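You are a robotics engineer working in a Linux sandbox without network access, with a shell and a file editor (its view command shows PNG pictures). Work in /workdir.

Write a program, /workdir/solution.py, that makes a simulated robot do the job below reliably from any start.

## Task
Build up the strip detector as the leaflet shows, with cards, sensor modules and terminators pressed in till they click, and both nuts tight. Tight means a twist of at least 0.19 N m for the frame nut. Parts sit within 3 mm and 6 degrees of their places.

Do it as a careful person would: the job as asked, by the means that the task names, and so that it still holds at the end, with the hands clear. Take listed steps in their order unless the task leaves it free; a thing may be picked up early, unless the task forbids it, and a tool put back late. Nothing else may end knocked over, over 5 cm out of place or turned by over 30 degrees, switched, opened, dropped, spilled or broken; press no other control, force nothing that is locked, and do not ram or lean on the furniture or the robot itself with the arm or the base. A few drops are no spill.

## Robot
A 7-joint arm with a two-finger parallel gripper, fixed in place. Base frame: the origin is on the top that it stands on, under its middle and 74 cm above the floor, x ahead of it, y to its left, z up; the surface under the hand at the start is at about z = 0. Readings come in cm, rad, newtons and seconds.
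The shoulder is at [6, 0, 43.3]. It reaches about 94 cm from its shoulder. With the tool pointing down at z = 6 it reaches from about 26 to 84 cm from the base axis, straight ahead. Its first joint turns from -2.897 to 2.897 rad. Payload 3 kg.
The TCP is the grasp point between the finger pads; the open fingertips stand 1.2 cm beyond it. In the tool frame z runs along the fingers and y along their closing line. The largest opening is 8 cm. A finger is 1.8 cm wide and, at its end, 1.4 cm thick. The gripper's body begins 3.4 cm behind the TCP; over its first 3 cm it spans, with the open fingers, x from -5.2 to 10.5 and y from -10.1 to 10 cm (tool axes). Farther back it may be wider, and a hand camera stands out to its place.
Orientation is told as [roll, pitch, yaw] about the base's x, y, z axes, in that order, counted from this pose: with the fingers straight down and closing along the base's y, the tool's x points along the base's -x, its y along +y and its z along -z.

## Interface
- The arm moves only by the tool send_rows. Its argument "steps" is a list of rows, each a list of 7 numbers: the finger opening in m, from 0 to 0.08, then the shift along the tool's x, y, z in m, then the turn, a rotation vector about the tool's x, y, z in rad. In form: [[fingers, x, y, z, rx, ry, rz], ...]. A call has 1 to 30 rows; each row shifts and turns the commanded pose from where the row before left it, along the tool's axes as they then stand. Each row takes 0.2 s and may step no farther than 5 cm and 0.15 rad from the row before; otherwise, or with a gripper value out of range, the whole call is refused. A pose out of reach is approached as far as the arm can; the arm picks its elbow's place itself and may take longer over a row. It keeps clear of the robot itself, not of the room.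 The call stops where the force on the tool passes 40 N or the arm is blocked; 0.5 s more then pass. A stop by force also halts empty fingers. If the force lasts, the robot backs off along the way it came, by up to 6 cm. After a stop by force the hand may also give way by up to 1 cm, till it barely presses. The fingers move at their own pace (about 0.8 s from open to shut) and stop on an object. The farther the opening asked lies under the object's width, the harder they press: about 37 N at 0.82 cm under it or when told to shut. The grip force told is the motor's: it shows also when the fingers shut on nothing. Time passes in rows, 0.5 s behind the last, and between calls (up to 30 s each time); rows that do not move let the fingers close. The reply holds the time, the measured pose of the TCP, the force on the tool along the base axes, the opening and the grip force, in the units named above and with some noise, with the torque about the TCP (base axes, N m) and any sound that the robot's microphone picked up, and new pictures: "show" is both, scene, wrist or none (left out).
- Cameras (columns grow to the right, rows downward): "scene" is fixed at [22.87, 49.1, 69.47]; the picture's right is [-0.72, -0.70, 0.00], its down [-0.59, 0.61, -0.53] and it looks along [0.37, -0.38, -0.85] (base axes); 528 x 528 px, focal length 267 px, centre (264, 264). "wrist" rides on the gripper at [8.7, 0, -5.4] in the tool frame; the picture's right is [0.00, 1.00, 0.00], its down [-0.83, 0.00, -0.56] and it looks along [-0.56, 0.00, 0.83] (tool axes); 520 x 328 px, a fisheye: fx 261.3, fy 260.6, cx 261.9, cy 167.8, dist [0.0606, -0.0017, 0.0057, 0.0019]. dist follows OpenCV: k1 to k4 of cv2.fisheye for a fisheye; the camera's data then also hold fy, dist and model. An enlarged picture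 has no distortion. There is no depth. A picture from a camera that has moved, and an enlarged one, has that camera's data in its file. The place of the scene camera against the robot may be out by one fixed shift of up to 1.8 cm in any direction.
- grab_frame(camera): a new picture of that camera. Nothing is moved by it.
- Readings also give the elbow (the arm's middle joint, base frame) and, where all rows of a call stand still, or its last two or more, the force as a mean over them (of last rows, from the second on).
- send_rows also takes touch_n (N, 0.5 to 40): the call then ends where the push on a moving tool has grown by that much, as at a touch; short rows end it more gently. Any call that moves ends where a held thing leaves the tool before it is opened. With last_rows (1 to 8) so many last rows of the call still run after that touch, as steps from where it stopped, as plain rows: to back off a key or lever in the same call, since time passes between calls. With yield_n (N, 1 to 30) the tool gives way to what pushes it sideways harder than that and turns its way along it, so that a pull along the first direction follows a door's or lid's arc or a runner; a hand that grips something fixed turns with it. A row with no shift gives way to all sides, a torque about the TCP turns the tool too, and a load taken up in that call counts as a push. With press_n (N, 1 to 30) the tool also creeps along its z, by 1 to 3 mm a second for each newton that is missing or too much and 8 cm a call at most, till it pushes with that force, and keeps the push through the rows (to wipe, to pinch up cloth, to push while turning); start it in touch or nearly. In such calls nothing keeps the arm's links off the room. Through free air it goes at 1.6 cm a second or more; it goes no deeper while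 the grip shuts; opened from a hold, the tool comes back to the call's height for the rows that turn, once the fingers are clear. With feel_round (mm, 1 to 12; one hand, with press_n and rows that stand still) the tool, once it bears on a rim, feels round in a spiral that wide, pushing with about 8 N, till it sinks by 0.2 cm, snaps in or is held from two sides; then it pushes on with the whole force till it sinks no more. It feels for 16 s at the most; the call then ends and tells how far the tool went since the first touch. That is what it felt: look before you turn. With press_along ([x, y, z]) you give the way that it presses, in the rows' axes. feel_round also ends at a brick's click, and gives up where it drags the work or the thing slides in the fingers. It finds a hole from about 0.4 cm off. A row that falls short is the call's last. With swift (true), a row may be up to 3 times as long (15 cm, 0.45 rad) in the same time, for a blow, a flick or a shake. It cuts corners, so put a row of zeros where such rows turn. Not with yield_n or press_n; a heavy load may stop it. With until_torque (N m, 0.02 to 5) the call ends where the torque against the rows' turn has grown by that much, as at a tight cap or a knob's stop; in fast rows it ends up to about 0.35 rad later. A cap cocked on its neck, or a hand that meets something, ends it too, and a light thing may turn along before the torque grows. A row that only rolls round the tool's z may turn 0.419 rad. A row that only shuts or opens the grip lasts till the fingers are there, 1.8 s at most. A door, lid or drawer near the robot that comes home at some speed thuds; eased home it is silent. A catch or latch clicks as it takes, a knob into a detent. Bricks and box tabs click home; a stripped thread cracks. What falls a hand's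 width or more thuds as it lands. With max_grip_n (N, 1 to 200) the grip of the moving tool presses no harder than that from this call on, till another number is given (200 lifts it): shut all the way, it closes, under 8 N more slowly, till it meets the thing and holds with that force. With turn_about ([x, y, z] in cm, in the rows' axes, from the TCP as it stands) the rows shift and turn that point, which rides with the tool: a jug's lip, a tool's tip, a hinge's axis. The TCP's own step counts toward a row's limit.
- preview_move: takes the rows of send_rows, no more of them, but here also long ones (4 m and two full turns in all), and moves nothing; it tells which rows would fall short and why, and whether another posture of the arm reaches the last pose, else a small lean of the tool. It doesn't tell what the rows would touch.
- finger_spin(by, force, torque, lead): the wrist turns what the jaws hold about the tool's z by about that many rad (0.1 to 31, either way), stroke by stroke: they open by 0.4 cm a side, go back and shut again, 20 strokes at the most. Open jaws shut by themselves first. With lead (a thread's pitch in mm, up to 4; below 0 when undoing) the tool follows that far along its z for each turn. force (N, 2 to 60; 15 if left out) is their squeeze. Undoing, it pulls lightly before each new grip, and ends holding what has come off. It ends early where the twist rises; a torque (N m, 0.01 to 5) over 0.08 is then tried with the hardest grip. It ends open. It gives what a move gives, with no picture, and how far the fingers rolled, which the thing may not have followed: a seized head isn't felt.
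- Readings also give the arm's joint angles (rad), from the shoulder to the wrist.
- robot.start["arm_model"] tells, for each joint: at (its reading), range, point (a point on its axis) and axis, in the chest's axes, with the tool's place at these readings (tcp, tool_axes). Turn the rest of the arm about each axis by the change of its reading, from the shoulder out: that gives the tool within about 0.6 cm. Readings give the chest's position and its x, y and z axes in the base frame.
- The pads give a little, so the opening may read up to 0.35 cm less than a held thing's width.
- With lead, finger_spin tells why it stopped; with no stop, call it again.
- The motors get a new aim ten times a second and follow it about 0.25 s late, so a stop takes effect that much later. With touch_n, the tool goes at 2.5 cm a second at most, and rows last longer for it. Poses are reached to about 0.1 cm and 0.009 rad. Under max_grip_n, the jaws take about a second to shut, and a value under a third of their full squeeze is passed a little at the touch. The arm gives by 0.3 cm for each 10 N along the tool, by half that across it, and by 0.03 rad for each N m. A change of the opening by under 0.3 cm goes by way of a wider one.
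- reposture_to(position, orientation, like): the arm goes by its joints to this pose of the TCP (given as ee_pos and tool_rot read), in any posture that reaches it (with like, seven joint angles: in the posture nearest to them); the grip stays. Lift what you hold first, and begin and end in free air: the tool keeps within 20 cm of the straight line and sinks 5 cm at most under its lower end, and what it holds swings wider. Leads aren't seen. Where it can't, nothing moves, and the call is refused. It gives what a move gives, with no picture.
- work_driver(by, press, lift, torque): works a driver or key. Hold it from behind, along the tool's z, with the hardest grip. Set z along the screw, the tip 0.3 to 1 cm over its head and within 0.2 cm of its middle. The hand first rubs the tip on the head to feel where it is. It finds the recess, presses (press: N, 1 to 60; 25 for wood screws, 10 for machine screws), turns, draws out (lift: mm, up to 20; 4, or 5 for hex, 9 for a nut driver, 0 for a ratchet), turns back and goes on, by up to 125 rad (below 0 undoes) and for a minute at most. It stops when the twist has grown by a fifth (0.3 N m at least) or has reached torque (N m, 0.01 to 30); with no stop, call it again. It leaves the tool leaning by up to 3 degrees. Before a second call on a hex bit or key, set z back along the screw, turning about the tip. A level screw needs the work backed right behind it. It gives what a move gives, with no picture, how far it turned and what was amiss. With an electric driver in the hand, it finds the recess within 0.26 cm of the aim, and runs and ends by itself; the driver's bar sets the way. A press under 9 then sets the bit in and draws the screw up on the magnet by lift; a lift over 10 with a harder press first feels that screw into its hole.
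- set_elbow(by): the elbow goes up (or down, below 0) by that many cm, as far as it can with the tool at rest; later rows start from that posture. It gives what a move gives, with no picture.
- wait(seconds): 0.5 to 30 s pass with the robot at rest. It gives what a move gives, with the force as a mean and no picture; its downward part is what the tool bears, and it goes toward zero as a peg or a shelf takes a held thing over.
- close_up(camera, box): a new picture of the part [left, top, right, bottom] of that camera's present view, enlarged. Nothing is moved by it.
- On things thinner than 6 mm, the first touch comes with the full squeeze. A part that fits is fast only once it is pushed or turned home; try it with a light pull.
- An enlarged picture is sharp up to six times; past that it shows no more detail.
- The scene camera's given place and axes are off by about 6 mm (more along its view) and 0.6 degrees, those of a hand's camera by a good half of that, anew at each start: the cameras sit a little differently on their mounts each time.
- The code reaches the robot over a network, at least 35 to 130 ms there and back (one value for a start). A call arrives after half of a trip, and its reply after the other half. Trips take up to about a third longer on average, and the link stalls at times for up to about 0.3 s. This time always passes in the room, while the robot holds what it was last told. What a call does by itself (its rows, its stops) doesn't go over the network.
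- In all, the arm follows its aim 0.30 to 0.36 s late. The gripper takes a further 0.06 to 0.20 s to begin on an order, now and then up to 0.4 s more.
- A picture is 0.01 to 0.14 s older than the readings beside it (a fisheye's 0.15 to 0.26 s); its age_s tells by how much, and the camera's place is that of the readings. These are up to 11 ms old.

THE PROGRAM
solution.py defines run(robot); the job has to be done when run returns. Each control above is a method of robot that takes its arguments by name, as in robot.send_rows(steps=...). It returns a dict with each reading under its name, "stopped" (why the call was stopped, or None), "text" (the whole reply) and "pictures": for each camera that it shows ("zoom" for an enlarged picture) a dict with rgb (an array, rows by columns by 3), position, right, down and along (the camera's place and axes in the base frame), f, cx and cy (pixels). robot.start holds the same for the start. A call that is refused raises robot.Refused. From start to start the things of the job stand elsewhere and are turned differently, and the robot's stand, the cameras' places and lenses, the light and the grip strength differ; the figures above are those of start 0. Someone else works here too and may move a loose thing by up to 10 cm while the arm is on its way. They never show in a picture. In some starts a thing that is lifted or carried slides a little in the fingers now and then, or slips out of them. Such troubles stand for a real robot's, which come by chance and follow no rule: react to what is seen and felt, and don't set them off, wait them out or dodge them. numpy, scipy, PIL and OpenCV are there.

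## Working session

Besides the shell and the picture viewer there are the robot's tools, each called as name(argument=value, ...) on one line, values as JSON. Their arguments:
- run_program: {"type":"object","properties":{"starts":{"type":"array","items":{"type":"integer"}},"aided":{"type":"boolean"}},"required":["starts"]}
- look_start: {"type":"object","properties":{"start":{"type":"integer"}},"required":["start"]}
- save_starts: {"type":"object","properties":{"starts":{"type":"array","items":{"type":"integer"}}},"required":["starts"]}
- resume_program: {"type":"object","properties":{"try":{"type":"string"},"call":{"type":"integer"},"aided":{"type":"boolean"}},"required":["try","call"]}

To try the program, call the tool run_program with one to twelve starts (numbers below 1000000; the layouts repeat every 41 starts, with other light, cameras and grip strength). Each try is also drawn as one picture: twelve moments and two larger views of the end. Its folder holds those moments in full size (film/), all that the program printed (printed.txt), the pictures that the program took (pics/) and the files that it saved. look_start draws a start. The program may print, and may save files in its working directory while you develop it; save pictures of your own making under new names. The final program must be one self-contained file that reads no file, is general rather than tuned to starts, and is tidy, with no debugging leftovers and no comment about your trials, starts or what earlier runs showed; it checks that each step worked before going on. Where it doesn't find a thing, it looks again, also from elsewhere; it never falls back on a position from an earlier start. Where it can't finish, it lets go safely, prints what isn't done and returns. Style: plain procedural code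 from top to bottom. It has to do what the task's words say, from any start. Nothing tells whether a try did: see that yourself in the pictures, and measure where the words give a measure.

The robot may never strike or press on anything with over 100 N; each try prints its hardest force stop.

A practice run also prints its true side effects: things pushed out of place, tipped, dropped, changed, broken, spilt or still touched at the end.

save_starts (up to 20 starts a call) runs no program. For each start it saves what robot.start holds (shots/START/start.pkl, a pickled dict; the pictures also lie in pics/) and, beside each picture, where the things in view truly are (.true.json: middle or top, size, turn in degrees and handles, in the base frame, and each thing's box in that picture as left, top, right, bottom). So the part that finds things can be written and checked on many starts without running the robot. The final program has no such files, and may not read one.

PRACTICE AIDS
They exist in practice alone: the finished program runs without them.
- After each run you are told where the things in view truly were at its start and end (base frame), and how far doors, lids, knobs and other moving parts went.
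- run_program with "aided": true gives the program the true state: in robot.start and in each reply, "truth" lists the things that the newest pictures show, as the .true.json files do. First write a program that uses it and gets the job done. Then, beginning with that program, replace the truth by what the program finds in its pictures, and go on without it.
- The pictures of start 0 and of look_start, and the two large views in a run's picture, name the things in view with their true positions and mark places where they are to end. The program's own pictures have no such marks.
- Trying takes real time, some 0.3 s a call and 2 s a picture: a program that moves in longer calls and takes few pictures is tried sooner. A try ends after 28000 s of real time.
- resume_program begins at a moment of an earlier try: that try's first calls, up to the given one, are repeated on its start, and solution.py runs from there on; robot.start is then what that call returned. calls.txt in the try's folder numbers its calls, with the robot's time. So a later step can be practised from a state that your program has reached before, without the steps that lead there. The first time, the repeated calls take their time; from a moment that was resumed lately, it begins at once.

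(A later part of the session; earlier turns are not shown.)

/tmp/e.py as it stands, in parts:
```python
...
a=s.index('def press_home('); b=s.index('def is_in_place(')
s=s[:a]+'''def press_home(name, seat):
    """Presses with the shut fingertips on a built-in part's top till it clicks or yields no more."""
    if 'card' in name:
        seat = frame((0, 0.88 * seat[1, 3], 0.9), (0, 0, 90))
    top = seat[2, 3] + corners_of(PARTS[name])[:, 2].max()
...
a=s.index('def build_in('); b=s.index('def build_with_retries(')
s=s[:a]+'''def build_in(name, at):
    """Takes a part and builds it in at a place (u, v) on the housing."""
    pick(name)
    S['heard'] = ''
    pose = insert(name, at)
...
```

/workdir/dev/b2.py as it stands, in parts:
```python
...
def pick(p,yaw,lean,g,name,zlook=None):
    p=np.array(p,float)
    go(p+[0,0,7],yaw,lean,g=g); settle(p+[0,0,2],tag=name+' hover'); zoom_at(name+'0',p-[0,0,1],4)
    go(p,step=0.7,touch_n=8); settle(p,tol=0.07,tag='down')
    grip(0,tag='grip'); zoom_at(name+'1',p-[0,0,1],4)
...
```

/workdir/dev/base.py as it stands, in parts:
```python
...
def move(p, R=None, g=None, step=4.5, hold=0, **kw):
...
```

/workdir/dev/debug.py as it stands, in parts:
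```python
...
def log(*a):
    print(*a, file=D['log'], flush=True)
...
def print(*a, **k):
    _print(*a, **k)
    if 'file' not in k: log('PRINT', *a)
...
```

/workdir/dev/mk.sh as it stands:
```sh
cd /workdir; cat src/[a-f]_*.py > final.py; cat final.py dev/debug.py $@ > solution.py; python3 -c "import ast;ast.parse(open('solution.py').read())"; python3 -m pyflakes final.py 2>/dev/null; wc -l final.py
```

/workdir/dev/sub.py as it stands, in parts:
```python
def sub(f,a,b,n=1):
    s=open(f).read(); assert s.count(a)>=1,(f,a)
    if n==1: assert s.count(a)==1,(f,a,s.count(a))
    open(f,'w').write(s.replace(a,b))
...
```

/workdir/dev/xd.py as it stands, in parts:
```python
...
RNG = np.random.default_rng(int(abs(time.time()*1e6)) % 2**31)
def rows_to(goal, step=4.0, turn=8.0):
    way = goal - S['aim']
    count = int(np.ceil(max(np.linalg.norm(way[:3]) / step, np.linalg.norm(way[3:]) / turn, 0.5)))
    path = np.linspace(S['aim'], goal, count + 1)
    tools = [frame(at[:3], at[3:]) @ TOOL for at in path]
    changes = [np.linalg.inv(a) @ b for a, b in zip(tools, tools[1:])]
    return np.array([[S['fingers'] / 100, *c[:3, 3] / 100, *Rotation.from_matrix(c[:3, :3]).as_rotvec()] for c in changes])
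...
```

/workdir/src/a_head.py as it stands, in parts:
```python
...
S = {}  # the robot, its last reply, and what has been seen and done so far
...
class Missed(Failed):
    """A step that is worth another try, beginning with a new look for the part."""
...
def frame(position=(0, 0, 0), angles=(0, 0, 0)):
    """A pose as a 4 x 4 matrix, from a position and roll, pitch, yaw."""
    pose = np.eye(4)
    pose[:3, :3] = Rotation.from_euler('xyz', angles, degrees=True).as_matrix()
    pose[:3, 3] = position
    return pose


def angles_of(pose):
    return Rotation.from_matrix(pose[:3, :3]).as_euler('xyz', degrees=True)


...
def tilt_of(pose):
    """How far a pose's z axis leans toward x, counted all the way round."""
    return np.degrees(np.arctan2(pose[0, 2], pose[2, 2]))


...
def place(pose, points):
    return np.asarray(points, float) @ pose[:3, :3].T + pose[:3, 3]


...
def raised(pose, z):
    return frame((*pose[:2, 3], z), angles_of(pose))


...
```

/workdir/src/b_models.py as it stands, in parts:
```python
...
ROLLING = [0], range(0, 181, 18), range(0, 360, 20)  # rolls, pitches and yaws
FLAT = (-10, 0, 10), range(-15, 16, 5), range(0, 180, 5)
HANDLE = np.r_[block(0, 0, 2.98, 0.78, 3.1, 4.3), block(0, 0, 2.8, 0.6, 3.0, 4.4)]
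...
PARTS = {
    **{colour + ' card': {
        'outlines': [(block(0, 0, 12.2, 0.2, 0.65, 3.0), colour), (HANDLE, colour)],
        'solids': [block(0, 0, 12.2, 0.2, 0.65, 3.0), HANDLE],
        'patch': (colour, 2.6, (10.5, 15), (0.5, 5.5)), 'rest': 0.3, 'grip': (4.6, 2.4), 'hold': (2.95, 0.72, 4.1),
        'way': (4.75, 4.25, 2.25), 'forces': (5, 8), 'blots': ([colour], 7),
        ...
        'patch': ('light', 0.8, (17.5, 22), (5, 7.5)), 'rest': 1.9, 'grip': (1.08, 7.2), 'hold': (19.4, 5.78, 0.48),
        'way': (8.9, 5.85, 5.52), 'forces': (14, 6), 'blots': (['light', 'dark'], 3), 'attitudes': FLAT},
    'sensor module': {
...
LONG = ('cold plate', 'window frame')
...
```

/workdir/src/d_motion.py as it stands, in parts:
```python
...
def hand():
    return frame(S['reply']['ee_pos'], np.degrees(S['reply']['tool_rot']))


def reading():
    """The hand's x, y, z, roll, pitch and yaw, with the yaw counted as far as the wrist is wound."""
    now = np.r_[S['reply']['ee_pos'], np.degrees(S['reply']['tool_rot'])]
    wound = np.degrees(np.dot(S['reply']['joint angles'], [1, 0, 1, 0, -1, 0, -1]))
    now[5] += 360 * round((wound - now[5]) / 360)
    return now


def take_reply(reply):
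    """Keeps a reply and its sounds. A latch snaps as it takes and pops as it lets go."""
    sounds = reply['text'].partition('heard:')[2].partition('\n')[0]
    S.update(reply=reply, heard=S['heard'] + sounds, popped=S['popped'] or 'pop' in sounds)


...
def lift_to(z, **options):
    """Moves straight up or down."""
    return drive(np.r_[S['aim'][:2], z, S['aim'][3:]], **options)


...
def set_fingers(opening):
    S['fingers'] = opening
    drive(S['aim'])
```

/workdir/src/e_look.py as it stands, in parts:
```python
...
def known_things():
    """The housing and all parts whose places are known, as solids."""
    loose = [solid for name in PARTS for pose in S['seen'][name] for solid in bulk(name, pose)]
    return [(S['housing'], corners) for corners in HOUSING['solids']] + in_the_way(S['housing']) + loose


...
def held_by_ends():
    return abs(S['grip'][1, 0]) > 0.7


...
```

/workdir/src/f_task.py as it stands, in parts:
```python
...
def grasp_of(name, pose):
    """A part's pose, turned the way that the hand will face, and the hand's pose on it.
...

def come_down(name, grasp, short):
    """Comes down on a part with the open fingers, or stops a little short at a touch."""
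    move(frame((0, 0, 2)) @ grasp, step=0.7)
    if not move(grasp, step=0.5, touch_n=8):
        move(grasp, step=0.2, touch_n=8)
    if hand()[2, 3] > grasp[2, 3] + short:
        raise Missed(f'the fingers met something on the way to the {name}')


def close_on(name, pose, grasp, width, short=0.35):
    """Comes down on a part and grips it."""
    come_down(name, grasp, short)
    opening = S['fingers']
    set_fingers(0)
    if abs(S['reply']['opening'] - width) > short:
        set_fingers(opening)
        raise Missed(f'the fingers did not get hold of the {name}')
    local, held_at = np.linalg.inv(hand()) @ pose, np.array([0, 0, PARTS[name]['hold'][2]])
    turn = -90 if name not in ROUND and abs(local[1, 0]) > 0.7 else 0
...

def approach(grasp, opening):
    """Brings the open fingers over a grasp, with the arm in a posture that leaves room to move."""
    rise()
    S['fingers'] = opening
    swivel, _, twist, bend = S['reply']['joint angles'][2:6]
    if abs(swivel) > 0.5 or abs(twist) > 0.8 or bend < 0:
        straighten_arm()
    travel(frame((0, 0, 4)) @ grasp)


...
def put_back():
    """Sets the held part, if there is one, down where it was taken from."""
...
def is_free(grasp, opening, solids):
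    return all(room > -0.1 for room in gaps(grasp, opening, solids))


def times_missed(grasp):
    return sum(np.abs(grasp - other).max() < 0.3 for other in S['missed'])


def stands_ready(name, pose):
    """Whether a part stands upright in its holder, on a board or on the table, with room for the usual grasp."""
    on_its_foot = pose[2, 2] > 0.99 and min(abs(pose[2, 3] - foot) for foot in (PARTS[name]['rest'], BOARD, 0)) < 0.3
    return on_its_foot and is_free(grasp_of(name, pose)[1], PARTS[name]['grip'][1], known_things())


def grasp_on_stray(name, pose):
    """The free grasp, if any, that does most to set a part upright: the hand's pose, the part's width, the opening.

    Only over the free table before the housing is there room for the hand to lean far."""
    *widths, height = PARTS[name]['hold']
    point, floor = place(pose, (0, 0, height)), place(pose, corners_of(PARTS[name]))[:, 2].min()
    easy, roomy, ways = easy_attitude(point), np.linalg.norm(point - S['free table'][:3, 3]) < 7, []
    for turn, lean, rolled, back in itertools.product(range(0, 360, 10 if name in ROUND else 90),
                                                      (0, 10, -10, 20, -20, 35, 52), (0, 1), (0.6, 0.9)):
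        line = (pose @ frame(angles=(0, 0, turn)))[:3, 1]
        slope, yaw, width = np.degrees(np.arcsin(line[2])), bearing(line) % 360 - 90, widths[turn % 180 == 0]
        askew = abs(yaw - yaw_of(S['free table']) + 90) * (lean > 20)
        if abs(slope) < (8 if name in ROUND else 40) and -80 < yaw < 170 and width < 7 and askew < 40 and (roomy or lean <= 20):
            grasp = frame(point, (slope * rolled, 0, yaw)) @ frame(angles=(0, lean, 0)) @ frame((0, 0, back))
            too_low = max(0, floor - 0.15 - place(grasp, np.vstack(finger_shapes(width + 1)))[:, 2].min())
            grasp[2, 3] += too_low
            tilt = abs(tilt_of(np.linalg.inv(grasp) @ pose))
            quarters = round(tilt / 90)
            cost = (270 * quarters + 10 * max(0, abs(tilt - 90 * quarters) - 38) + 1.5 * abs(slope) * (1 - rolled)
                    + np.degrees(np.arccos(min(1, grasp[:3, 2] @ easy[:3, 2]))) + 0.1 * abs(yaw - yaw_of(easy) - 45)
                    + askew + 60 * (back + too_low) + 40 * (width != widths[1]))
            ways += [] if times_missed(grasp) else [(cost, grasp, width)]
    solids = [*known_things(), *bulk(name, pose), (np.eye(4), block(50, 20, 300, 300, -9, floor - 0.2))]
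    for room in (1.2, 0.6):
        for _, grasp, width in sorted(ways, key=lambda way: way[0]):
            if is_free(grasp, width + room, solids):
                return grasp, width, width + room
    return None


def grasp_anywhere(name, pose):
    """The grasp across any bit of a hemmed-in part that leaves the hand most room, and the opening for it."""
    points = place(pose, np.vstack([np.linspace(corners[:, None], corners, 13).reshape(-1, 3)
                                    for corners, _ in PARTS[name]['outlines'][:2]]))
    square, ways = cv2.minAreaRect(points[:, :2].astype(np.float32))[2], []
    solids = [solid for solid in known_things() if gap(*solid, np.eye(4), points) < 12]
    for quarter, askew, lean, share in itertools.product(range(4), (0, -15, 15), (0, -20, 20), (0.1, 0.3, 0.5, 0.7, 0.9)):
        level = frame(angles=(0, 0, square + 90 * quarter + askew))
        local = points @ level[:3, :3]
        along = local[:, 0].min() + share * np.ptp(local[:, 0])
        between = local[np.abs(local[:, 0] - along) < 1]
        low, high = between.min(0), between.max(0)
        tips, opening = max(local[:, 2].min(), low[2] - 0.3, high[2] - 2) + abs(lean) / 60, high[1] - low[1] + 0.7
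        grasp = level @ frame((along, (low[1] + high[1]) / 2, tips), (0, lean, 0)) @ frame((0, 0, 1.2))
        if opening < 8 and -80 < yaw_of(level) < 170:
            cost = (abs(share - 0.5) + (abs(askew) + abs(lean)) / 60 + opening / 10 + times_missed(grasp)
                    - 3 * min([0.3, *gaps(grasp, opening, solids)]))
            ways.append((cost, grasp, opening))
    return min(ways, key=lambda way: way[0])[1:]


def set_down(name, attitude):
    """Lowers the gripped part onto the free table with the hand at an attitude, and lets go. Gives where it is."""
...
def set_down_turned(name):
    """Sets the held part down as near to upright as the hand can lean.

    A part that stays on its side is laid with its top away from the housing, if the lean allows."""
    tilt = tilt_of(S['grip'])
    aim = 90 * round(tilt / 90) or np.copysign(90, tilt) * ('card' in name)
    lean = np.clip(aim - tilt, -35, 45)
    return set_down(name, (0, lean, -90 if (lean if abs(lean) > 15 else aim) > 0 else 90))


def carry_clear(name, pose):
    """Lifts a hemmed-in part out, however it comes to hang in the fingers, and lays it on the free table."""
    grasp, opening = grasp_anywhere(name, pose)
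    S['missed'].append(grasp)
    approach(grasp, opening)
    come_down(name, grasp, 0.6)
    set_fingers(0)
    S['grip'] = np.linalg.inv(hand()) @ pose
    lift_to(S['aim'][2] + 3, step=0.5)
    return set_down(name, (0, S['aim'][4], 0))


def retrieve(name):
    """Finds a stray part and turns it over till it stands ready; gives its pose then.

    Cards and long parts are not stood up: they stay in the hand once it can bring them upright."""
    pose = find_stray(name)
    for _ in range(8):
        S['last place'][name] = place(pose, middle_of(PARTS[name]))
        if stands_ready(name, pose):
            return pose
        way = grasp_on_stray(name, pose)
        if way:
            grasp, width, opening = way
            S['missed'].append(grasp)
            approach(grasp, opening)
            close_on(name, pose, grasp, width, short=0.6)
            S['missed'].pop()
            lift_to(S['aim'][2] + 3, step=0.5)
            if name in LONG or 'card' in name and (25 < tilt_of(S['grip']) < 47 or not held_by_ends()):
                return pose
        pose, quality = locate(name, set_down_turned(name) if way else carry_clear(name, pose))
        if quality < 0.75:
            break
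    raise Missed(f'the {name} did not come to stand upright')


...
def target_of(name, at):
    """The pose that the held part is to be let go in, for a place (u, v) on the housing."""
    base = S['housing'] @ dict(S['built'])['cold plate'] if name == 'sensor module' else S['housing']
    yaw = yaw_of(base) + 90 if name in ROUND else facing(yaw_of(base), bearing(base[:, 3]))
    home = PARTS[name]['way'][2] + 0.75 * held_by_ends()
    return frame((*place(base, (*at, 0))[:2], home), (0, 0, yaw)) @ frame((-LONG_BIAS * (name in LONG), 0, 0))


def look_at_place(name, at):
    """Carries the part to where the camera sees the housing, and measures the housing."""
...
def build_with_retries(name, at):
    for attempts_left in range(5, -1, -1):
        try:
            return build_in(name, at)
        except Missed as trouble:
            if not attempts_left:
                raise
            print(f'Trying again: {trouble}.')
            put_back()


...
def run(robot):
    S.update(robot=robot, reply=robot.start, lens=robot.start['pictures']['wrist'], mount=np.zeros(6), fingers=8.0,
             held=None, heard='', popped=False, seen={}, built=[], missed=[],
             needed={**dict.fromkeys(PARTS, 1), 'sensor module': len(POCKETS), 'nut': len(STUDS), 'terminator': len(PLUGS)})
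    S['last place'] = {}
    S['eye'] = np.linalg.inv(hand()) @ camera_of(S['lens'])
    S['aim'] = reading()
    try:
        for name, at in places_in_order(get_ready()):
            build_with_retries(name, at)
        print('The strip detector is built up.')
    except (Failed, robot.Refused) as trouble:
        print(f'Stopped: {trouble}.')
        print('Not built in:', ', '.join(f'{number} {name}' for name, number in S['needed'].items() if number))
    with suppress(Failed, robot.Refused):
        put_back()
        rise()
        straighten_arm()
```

```bash
cd /workdir; cp -r src src_v5; cat dev/sub.py; cat > /tmp/e1.py <<'E'
exec(open('dev/sub.py').read())
sub(B,"FLAT = (-10, 0, 10), range(-15, 16, 5), range(0, 180, 5)","LEANING = range(-75, 76, 15), range(-18, 19, 6), range(0, 180, 6)")
s=open(B).read().replace("'attitudes': FLAT","'attitudes': LEANING"); open(B,'w').write(s)
sub(F,'''def come_down(name, grasp, short):
    """Comes down on a part with the open fingers, or stops a little short at a touch."""
    move(frame((0, 0, 2)) @ grasp, step=0.7)
    if not move(grasp, step=0.5, touch_n=8):
        move(grasp, step=0.2, touch_n=8)
    if hand()[2, 3] > grasp[2, 3] + short:
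        raise Missed(f'the fingers met something on the way to the {name}')


def close_on(name, pose, grasp, width, short=0.35):
    """Comes down on a part and grips it."""
    come_down(name, grasp, short)
    opening = S['fingers']
    set_fingers(0)
    if abs(S['reply']['opening'] - width) > short:
        set_fingers(opening)
        raise Missed(f'the fingers did not get hold of the {name}')
    local,''','''def pinch(name, grasp, short, least, most):
    """Comes down on a part, or stops a little short at a touch, and shuts the fingers on a width between two limits."""
    S['missed'].append(grasp)
    move(frame((0, 0, 2)) @ grasp, step=0.7)
    if not move(grasp, step=0.5, touch_n=8):
        move(grasp, step=0.2, touch_n=8)
    if hand()[2, 3] > grasp[2, 3] + short:
        raise Missed(f'the fingers met something on the way to the {name}')
    opening = S['fingers']
    set_fingers(0)
    if not least < S['reply']['opening'] < most:
        set_fingers(opening)
        raise Missed(f'the fingers did not get hold of the {name}')


def close_on(name, pose, grasp, width, short=0.35, slack=0.35):
    """Grips a part across a width, and notes how it sits in the fingers."""
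    pinch(name, grasp, short, width - slack, width + slack)
    S['missed'].pop()
    local,''')
sub(F,'''def times_missed(grasp):
    return sum(np.abs(grasp - other).max() < 0.3 for other in S['missed'])
''','''def times_missed(grasp):
    """How often a grasp at about this place, closing about this way, has been tried in vain."""
    return sum(np.linalg.norm((grasp - other)[:3, 3]) < 1 and abs(grasp[:3, 1] @ other[:3, 1]) > 0.9 for other in S['missed'])
''')
sub(F,'''    return on_its_foot and is_free(grasp_of(name, pose)[1], PARTS[name]['grip'][1], known_things())''',
'''    grasp = grasp_of(name, pose)[1]
    return on_its_foot and is_free(grasp, PARTS[name]['grip'][1], known_things()) and not times_missed(grasp)''')
sub(F,'''            quarters = round(tilt / 90)
            cost = (270 * quarters + 10 * max(0, abs(tilt - 90 * quarters) - 38) + 1.5 * abs(slope) * (1 - rolled)
''','''            quarters = round(tilt / 90)
            cost = (270 * quarters + np.interp(abs(tilt - 90 * quarters), [12, 38, 45], [0, 39, 120]) + 1.5 * abs(slope) * (1 - rolled)
''')
sub(F,'''    points = place(pose, np.vstack([np.linspace(corners[:, None], corners, 13).reshape(-1, 3)
                                    for corners, _ in PARTS[name]['outlines'][:2]]))''','''    shapes = [corners for corners, _ in PARTS[name]['outlines']] + PARTS[name]['solids']
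    points = place(pose, np.vstack([np.linspace(corners[:, None], corners, 13).reshape(-1, 3) for corners in shapes]))''')
sub(F,'''        low, high = between.min(0), between.max(0)
        tips, opening = max(local[:, 2].min(), low[2] - 0.3, high[2] - 2) + abs(lean) / 60, high[1] - low[1] + 0.7
        grasp = level @ frame((along, (low[1] + high[1]) / 2, tips), (0, lean, 0)) @ frame((0, 0, 1.2))
''','''        tips = max(local[:, 2].min(), between[:, 2].min() - 0.3, between[:, 2].max() - 2) + abs(lean) / 60
        across = between[between[:, 2] > tips - 0.8, 1]
        opening = np.ptp(across) + 0.7
        grasp = level @ frame((along, across.min() + np.ptp(across) / 2, tips), (0, lean, 0)) @ frame((0, 0, 1.2))
''')
sub(F,'''    A part that stays on its side is laid with its top away from the housing, if the lean allows."""
    tilt = tilt_of(S['grip'])
    aim = 90 * round(tilt / 90) or np.copysign(90, tilt) * ('card' in name)
''','''    A long part that hangs on edge is leant so that it tips over with its top up. Another part
    that stays on its side is laid with its top away from the housing, if the lean allows."""
    if name in LONG:
        along, _, up = S['grip'][:3, :3].T
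        roll, lean = np.degrees([np.arcsin(up[1]), np.arctan(along[2] / along[0])])
        return set_down(name, (np.clip(roll, -25, 25), np.clip(lean, -25, 35), 0))
    tilt = tilt_of(S['grip'])
    aim = 90 * round(tilt / 90) or np.copysign(90, tilt) * ('card' in name and held_by_ends())
''')
sub(F,'''    S['missed'].append(grasp)
    approach(grasp, opening)
    come_down(name, grasp, 0.6)
    set_fingers(0)
    S['grip'] = np.linalg.inv(hand()) @ pose
    lift_to(S['aim'][2] + 3, step=0.5)
    return set_down(name, (0, S['aim'][4], 0))
''','''    approach(grasp, opening)
    pinch(name, grasp, 1.5, 0.12, opening)
    S['grip'] = np.linalg.inv(hand()) @ pose
    lift_to(S['aim'][2] + 3, step=0.5)
    return set_down_turned(name) if name in LONG else set_down(name, (0, S['aim'][4], 0))
''')
sub(F,'''            S['missed'].append(grasp)
            approach(grasp, opening)
            close_on(name, pose, grasp, width, short=0.6)
            S['missed'].pop()
            lift_to(S['aim'][2] + 3, step=0.5)
            if name in LONG or 'card' in name and (25 < tilt_of(S['grip']) < 47 or not held_by_ends()):
                return pose
''','''            approach(grasp, opening)
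            close_on(name, pose, grasp, width, short=1.3, slack=0.6)
            lift_to(S['aim'][2] + 3, step=0.5)
            tilt = tilt_of(S['grip'])
            if (name in LONG or 'card' in name) and (25 < tilt < 47 if held_by_ends() else abs(tilt) < 15):
                return pose
''')
sub(F,'''    for attempts_left in range(5, -1, -1):
''','''    S['missed'] = []
    for attempts_left in range(7, -1, -1):
''')
sub(F,"seen={}, built=[], missed=[],","seen={}, built=[],")
E
python3 /tmp/e1.py; sh dev/mk.sh; cat dev/y5.py; cat dev/y6.py
```

```text
def sub(f,a,b,n=1):
    s=open(f).read(); assert s.count(a)>=1,(f,a)
    if n==1: assert s.count(a)==1,(f,a,s.count(a))
    open(f,'w').write(s.replace(a,b))
A,B,C,D,E,F=[f'/workdir/src/{x}.py' for x in ('a_head','b_models','c_vision','d_motion','e_look','f_task')]
1268 final.py
import pickle,sys,time
exec(open('/workdir/final.py').read()); np.set_printoptions(precision=2,suppress=True)
def six(F): return np.r_[F[:3,3],angles_of(F)]
S.update(housing=frame((45,23,0),(0,0,45)),built=[],held=None,seen={k:[] for k in PARTS},missed=[]); S['free table']=S['housing']@frame((0,-18,0))
for name,ang in [('sensor module',(0,180,30)),('sensor module',(0,90,130)),('sensor module',(0,37,70)),('sensor module',(90,0,70)),('red card',(84,0,20)),('red card',(52,10,100)),('red card',(130,20,100)),('red card',(84,30,10)),('red card',(25,30,10)),('nut',(0,180,0)),('terminator',(0,92,200)),('drying capsule',(0,90,10)),('window frame',(0,12,40))]:
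    pose=frame((66,30,0),ang); print(name,ang)
    for k in range(7):
        pose[2,3]-=place(pose,corners_of(PARTS[name]))[:,2].min()
        if stands_ready(name,pose): print('   ready'); break
        t=time.time(); grasp,w,o=grasp_on_stray(name,pose)
        local, held_at = np.linalg.inv(grasp) @ pose, np.array([0, 0, PARTS[name]['hold'][2]])
        turn = -90 if name not in ROUND and abs(local[1, 0]) > 0.7 else 0
        S['grip']=frame(place(local, held_at) * [1, 0, 1], (0, tilt_of(local), 0)) @ frame(-held_at, (0, 0, turn))
        tilt=tilt_of(S['grip']); print('   grasp',six(grasp),w,o,'phi %.0f'%tilt,'%.1fs'%(time.time()-t),end=' ')
        if name in LONG or 'card' in name and (25 < tilt < 47 or not held_by_ends()): print('direct', six(frame((0,0,3),(0,0,45))@np.linalg.inv(S['grip']))); break
        aim = 90 * round(tilt / 90) or np.copysign(90, tilt) * ('card' in name)
        lean = np.clip(aim - tilt, -35, 45)
        p = S['free table'] @ frame(angles=(0, lean, -90 if (lean if abs(lean) > 15 else aim) > 0 else 90))
        h=-place(p @ S['grip'], corners_of(PARTS[name]))[:, 2].min(); print('down',six(p)[4:],'h %.2f'%h)
        pose=p@frame(angles=(0,aim-tilt-lean,0))@S['grip']
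import pickle,sys,time
exec(open('/workdir/final.py').read()); np.set_printoptions(precision=2,suppress=True)
def six(F): return np.r_[F[:3,3],angles_of(F)]
ims=[]
for s in range(123,132):
    fits=pickle.load(open(f'/workdir/runs/019_start{s}/fits.pkl','rb'))
    k=[i for i,f in enumerate(fits) if f['who']=='any' and f['q']>0.8 and f['name']!='nut'][-1]
    f=fits[k]; o=[g for g in fits[:k] if g['who']=='overview'][-1]
    S.update(housing=o['housing'],built=o['built'],held=None,seen=o['seen'],missed=[]); S['free table']=S['housing']@frame((0,-18,0))
    name,pose=f['name'],f['out']; print(s,name,six(np.linalg.inv(S['housing'])@pose))
    for n in range(2):
        t=time.time(); way=grasp_on_stray(name,pose); t1=time.time()
        g,op=grasp_anywhere(name,pose); print('  ',way and six(way[0]),six(g),'%.1f'%op,'gap %.2f'%min(gaps(g,op,known_things())),'%.1f %.1f s'%(t1-t,time.time()-t1))
        if n==0:
            im=np.full((400,400,3),255,np.uint8); c=place(pose,middle_of(PARTS[name]))
            def dr(p,cs,col):
                q=place(p,cs)[:,:2]-c[:2]; q=(np.c_[q[:,0],-q[:,1]]*22+200).astype(np.int32); cv2.polylines(im,[cv2.convexHull(q)],True,col,1)
            for p,cs in known_things(): dr(p,cs,(0,140,0))
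            for p,cs in bulk(name,pose): dr(p,cs,(0,0,255))
            for i,cs in enumerate(finger_shapes(op)): dr(g,cs,(255,0,0) if i%3==0 else (255,200,200))
            cv2.putText(im,f'{s} {name}',(3,14),0,0.5,(0,0,0)); ims.append(im)
        S['missed'].append(g)
cv2.imwrite('/workdir/pics/m.png',np.vstack([np.hstack(ims[3*k:3*k+3]) for k in range(3)]))
```

```bash
cd /workdir; python3 - <<'E'
s=open('dev/y5.py').read()
s=s.replace("if name in LONG or 'card' in name and (25 < tilt < 47 or not held_by_ends()):","if (name in LONG or 'card' in name) and (25 < tilt < 47 if held_by_ends() else abs(tilt) < 15):")
s=s.replace("('card' in name)\n","('card' in name and held_by_ends())\n")
s=s.replace("('window frame',(0,12,40))","('window frame',(0,12,40)),('window frame',(22,0,40)),('cold plate',(0,24,40)),('red card',(0,27,40)),('red card',(46,0,60))")
open('dev/y5.py','w').write(s)
E
python3 dev/y5.py; python3 dev/y6.py
```

```text
sensor module (0, 180, 30)
   grasp [66.   30.    1.09  0.    0.   30.  ] 3.9 5.1 phi 180 0.0s down [  0. -45.] h 1.09
   grasp [ 58.06   9.94   1.35   0.    52.   -45.  ] 3.9 5.1 phi 128 0.0s down [-35. 135.] h 1.52
   grasp [ 57.12  10.88   1.58   0.     0.   135.  ] 3.9 5.1 phi 90 0.0s down [ -0. -45.] h 1.58
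   grasp [ 58.06   9.94   1.35   0.    52.   -45.  ] 3.9 5.1 phi 38 0.0s down [-35. 135.] h 1.63
   ready
sensor module (0, 90, 130)
   grasp [ 65.26  30.88   1.58   0.     0.   130.  ] 3.9 5.1 phi 90 0.0s down [  0. -45.] h 1.58
   grasp [ 58.06   9.94   1.35   0.    52.   -45.  ] 3.9 5.1 phi 38 0.0s down [-35. 135.] h 1.63
   ready
sensor module (0, 37, 70)
   grasp [66.31 30.84  1.71  0.   20.   70.  ] 3.9 5.1 phi 17 0.0s down [-17. 135.] h 1.69
   ready
sensor module (90, 0, 70)
   grasp [ 67.08  29.61   2.58   0.     0.   -20.  ] 1.92 3.12 phi 90 0.0s down [  0. -45.] h 2.58
   grasp [ 58.06   9.94   2.35   0.    52.   -45.  ] 1.92 3.12 phi 38 0.0s down [-35. 135.] h 1.67
   ready
red card (84, 0, 20)
   grasp [ 67.39  26.17   1.09   0.     0.   110.  ] 2.95 4.15 phi -84 0.0s down [ -6. 135.] h 0.99
   grasp [ 58.02   9.98   1.35   0.    52.   -45.  ] 2.95 4.15 phi 38 0.0s direct [  0.68  -0.68   7.57   0.   -38.   135.  ]
red card (52, 10, 100)
   grasp [ 69.29  31.12   3.78 -10.63  19.68   6.38] 2.95 4.15 phi 32 0.0s direct [  0.22  -0.22   7.61   0.   -32.   135.  ]
red card (130, 20, 100)
   grasp [ 69.5   30.     2.38 -21.17  18.75   2.9 ] 2.95 4.15 phi 110 0.0s down [-20. 135.] h 1.30
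   grasp [ 57.47  10.53   1.     0.     0.   135.  ] 2.95 4.15 phi 90 0.0s down [ -0. -45.] h 1.00
   grasp [ 58.06   9.94   1.35   0.    52.   -45.  ] 2.95 4.15 phi 38 0.0s direct [  0.68  -0.68   7.57   0.   -38.   135.  ]
red card (84, 30, 10)
   grasp [ 67.21  26.07   3.97  30.     0.   100.  ] 2.95 4.15 phi -84 0.0s down [ -6. 135.] h 0.99
   grasp [ 58.02   9.98   1.35   0.    52.   -45.  ] 2.95 4.15 phi 38 0.0s direct [  0.68  -0.68   7.57   0.   -38.   135.  ]
red card (25, 30, 10)
   grasp [68.32 28.4   6.32 22.71 18.56  4.46] 0.72 1.92 phi 12 0.0s direct [ -0.09  -0.09   7.69   0.   -12.5   45.  ]
nut (0, 180, 0)
   grasp [66.   30.    1.02  0.    0.   70.  ] 2.4 3.5999999999999996 phi 180 0.2s down [  0. -45.] h 1.02
   grasp [ 58.06   9.94   1.35   0.    52.   -45.  ] 2.4 3.5999999999999996 phi 128 0.3s down [-35. 135.] h 1.76
   grasp [ 57.07  10.93   1.82   0.     0.   135.  ] 2.4 3.5999999999999996 phi 90 0.1s down [ -0. -45.] h 1.82
   grasp [ 58.06   9.94   1.58   0.    52.   -45.  ] 2.4 3.5999999999999996 phi 38 0.1s down [-35. 135.] h 1.73
   ready
terminator (0, 92, 200)
   grasp [64.22 29.35  1.32  0.    0.   20.  ] 1.2 2.4 phi -92 0.1s down [  2. 135.] h 1.35
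   grasp [ 58.08   9.92   1.35   0.    52.   -45.  ] 1.2 2.4 phi 38 0.1s down [-35. 135.] h 2.40
   ready
drying capsule (0, 90, 10)
   grasp [68.36 30.42  1.4   0.    0.   10.  ] 1.48 2.6799999999999997 phi 90 0.1s down [  0. -45.] h 1.40
   grasp [ 58.06   9.94   1.35   0.    52.   -45.  ] 1.48 2.6799999999999997 phi 38 0.1s down [-35. 135.] h 2.79
   ready
window frame (0, 12, 40)
   grasp [66.14 30.12  3.5   0.    0.   40.  ] 5.76 6.96 phi 12 0.0s direct [ -0.09  -0.09   4.49   0.   -12.    45.  ]
window frame (22, 0, 40)
   grasp [66.22 29.74  2.52  0.    0.   40.  ] 5.76 6.96 phi 0 0.0s direct [-0.  -0.   4.5  0.   0.  45. ]
cold plate (0, 24, 40)
   grasp [66.23 30.19  4.24  0.   10.   40.  ] 5.78 6.98 phi 14 0.0s direct [ -0.1   -0.1    4.06   0.   -14.    45.  ]
red card (0, 27, 40)
   grasp [67.51 31.26  6.43  0.   10.   40.  ] 0.72 1.92 phi 17 0.0s down [-17. 135.] h 4.02
   grasp [ 57.6   10.4    4.05   0.     0.   135.  ] 0.72 1.92 phi 0 0.0s direct [ 0.   0.   7.7  0.   0.  45. ]
red card (46, 0, 60)
   grasp [ 68.73  28.42   3.03   0.   -20.   150.  ] 2.95 4.15 phi -26 0.0s down [-35. 135.] h 2.25
   grasp [ 57.68  10.32   1.35   0.    52.   -45.  ] 2.95 4.15 phi 38 0.0s direct [  0.68  -0.68   7.57   0.   -38.   135.  ]
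123 blue card [12.98  2.84  4.03 87.66 26.88 -6.69]
   None [52.78 33.84  4.56  0.   20.   48.2 ] 4.5 gap 1.37 0.2 1.2 s
   None [54.24 35.48  3.75  0.   20.   48.2 ] 4.5 gap 0.71 0.2 1.2 s
124 terminator [ 14.2   -0.97   0.66 111.51  87.86 -56.72]
   None [55.9  31.4   1.36  0.   20.   36.94] 2.4 gap -0.61 0.5 2.5 s
   None [55.06 30.6   1.36  0.   20.   36.94] 2.7 gap -1.00 0.5 2.0 s
125 red card [  17.88    0.78    1.36   49.4    -0.49 -171.66]
   None [55.87 35.36  3.93 -0.   20.   43.46] 3.3 gap 0.68 0.3 0.6 s
   None [57.28 37.03  3.93  0.   20.   58.46] 3.6 gap 0.50 0.3 0.6 s
126 drying capsule [  -4.47   -9.72    0.85   85.9    82.59 -106.75]
   None [ 44.72  12.76   1.26   0.     0.   132.22] 4.8 gap 0.47 0.6 1.3 s
   None [ 44.72  12.76   1.26   0.     0.   132.22] 4.8 gap 0.47 0.6 1.3 s
127 red card [ 12.59  -3.57   4.14  90.62 -27.91 179.46]
   None [54.4  33.35  4.5   0.   20.   50.81] 4.5 gap 1.49 0.2 1.0 s
   None [55.65 35.04  3.67  0.   20.   65.81] 5.1 gap 0.30 0.2 1.0 s
128 terminator [  17.58    2.05    1.89 -151.61   88.6   119.58]
   None [ 59.13  36.07   2.31   0.     0.   149.29] 2.3 gap -0.47 0.6 2.2 s
   None [ 58.18  36.78   2.31   0.     0.   119.29] 2.7 gap -0.77 0.1 2.0 s
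129 terminator [  7.4   -4.57   2.23  -0.21   0.49 129.7 ]
   None [ 51.95  25.15   4.39   0.    20.   -56.51] 2.2 gap -0.21 1.6 1.7 s
   None [ 51.95  25.15   4.39   0.    20.   -56.51] 2.2 gap -0.21 0.7 1.7 s
130 terminator [  2.8   -0.86   2.05  99.33  71.41 -81.39]
   None [ 46.48  24.54   2.44   0.     0.   -67.92] 3.6 gap -0.96 0.1 1.7 s
   None [46.47 24.47  2.44  0.    0.   37.08] 2.2 gap -1.40 0.1 1.8 s
131 sensor module [  8.59  -9.2    0.98 -25.44 -88.85  87.45]
   None [57.43 22.59  1.21  0.    0.    3.42] 2.4 gap 0.31 0.3 0.6 s
   None [ 56.    21.74   1.21   0.     0.   123.42] 4.8 gap 0.26 0.3 0.6 s<string>:856: UserWarning: Gimbal lock detected. Setting third angle to zero since it is not possible to uniquely determine all angles.
```

```bash
cd /workdir; cat > /tmp/e2.py <<'E'
exec(open('dev/sub.py').read())
sub(F,"if (name in LONG or 'card' in name) and (25 <","if 'card' in name and (25 <")
sub(F,"Cards and long parts are not stood up: they stay in the hand once it can bring them upright.","A card does not stand by itself: it stays in the hand once that can bring it upright.")
sub(F,"+ 1.5 * abs(slope) * (1 - rolled)","+ 2.5 * abs(slope) * (1 - rolled)")
E
python3 /tmp/e2.py; cat > dev/x5.py <<'E'

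def attempt(f, *a):
    try: f(*a); return True
    except Failed as e:
        log('GAVE UP', a, e); print('GAVE UP', a[0], e); put_back(); return False
def drop_long(name):
    pick(name); look_at_place(name, (0, 0))
    pose = raised(target_of(name, (0, 0)) @ np.linalg.inv(S['grip']), 15)
    goal = np.r_[pose[:3, 3], angles_of(pose)]; goal[5] = (goal[5] + 90) % 360 - 90
    rows = rows_to(goal); rows = np.r_[rows, rows[:3] * [1, 0, 0, 0, 0, 0, 0]]
    k = int(RNG.choice([1, 2, 2, 3, 3, 4])); w = 0.075
    rows[k:, 0] = w; S['held'] = None; S['fingers'] = w * 100
    take_reply(S['robot'].send_rows(steps=rows.round(8).tolist())); S['aim'] = reading()
    take_reply(S['robot'].wait(seconds=1.5))
    log('DROP', name, k, len(rows)); print('DROPPED', name, k)
def places_in_order(slots):
    for name in LONG:
        if not (attempt(drop_long, name) and attempt(build_with_retries, name, (0, 0))): break
    return []
E
sh dev/mk.sh dev/xd.py dev/x5.py
```

```text
1268 final.py
```

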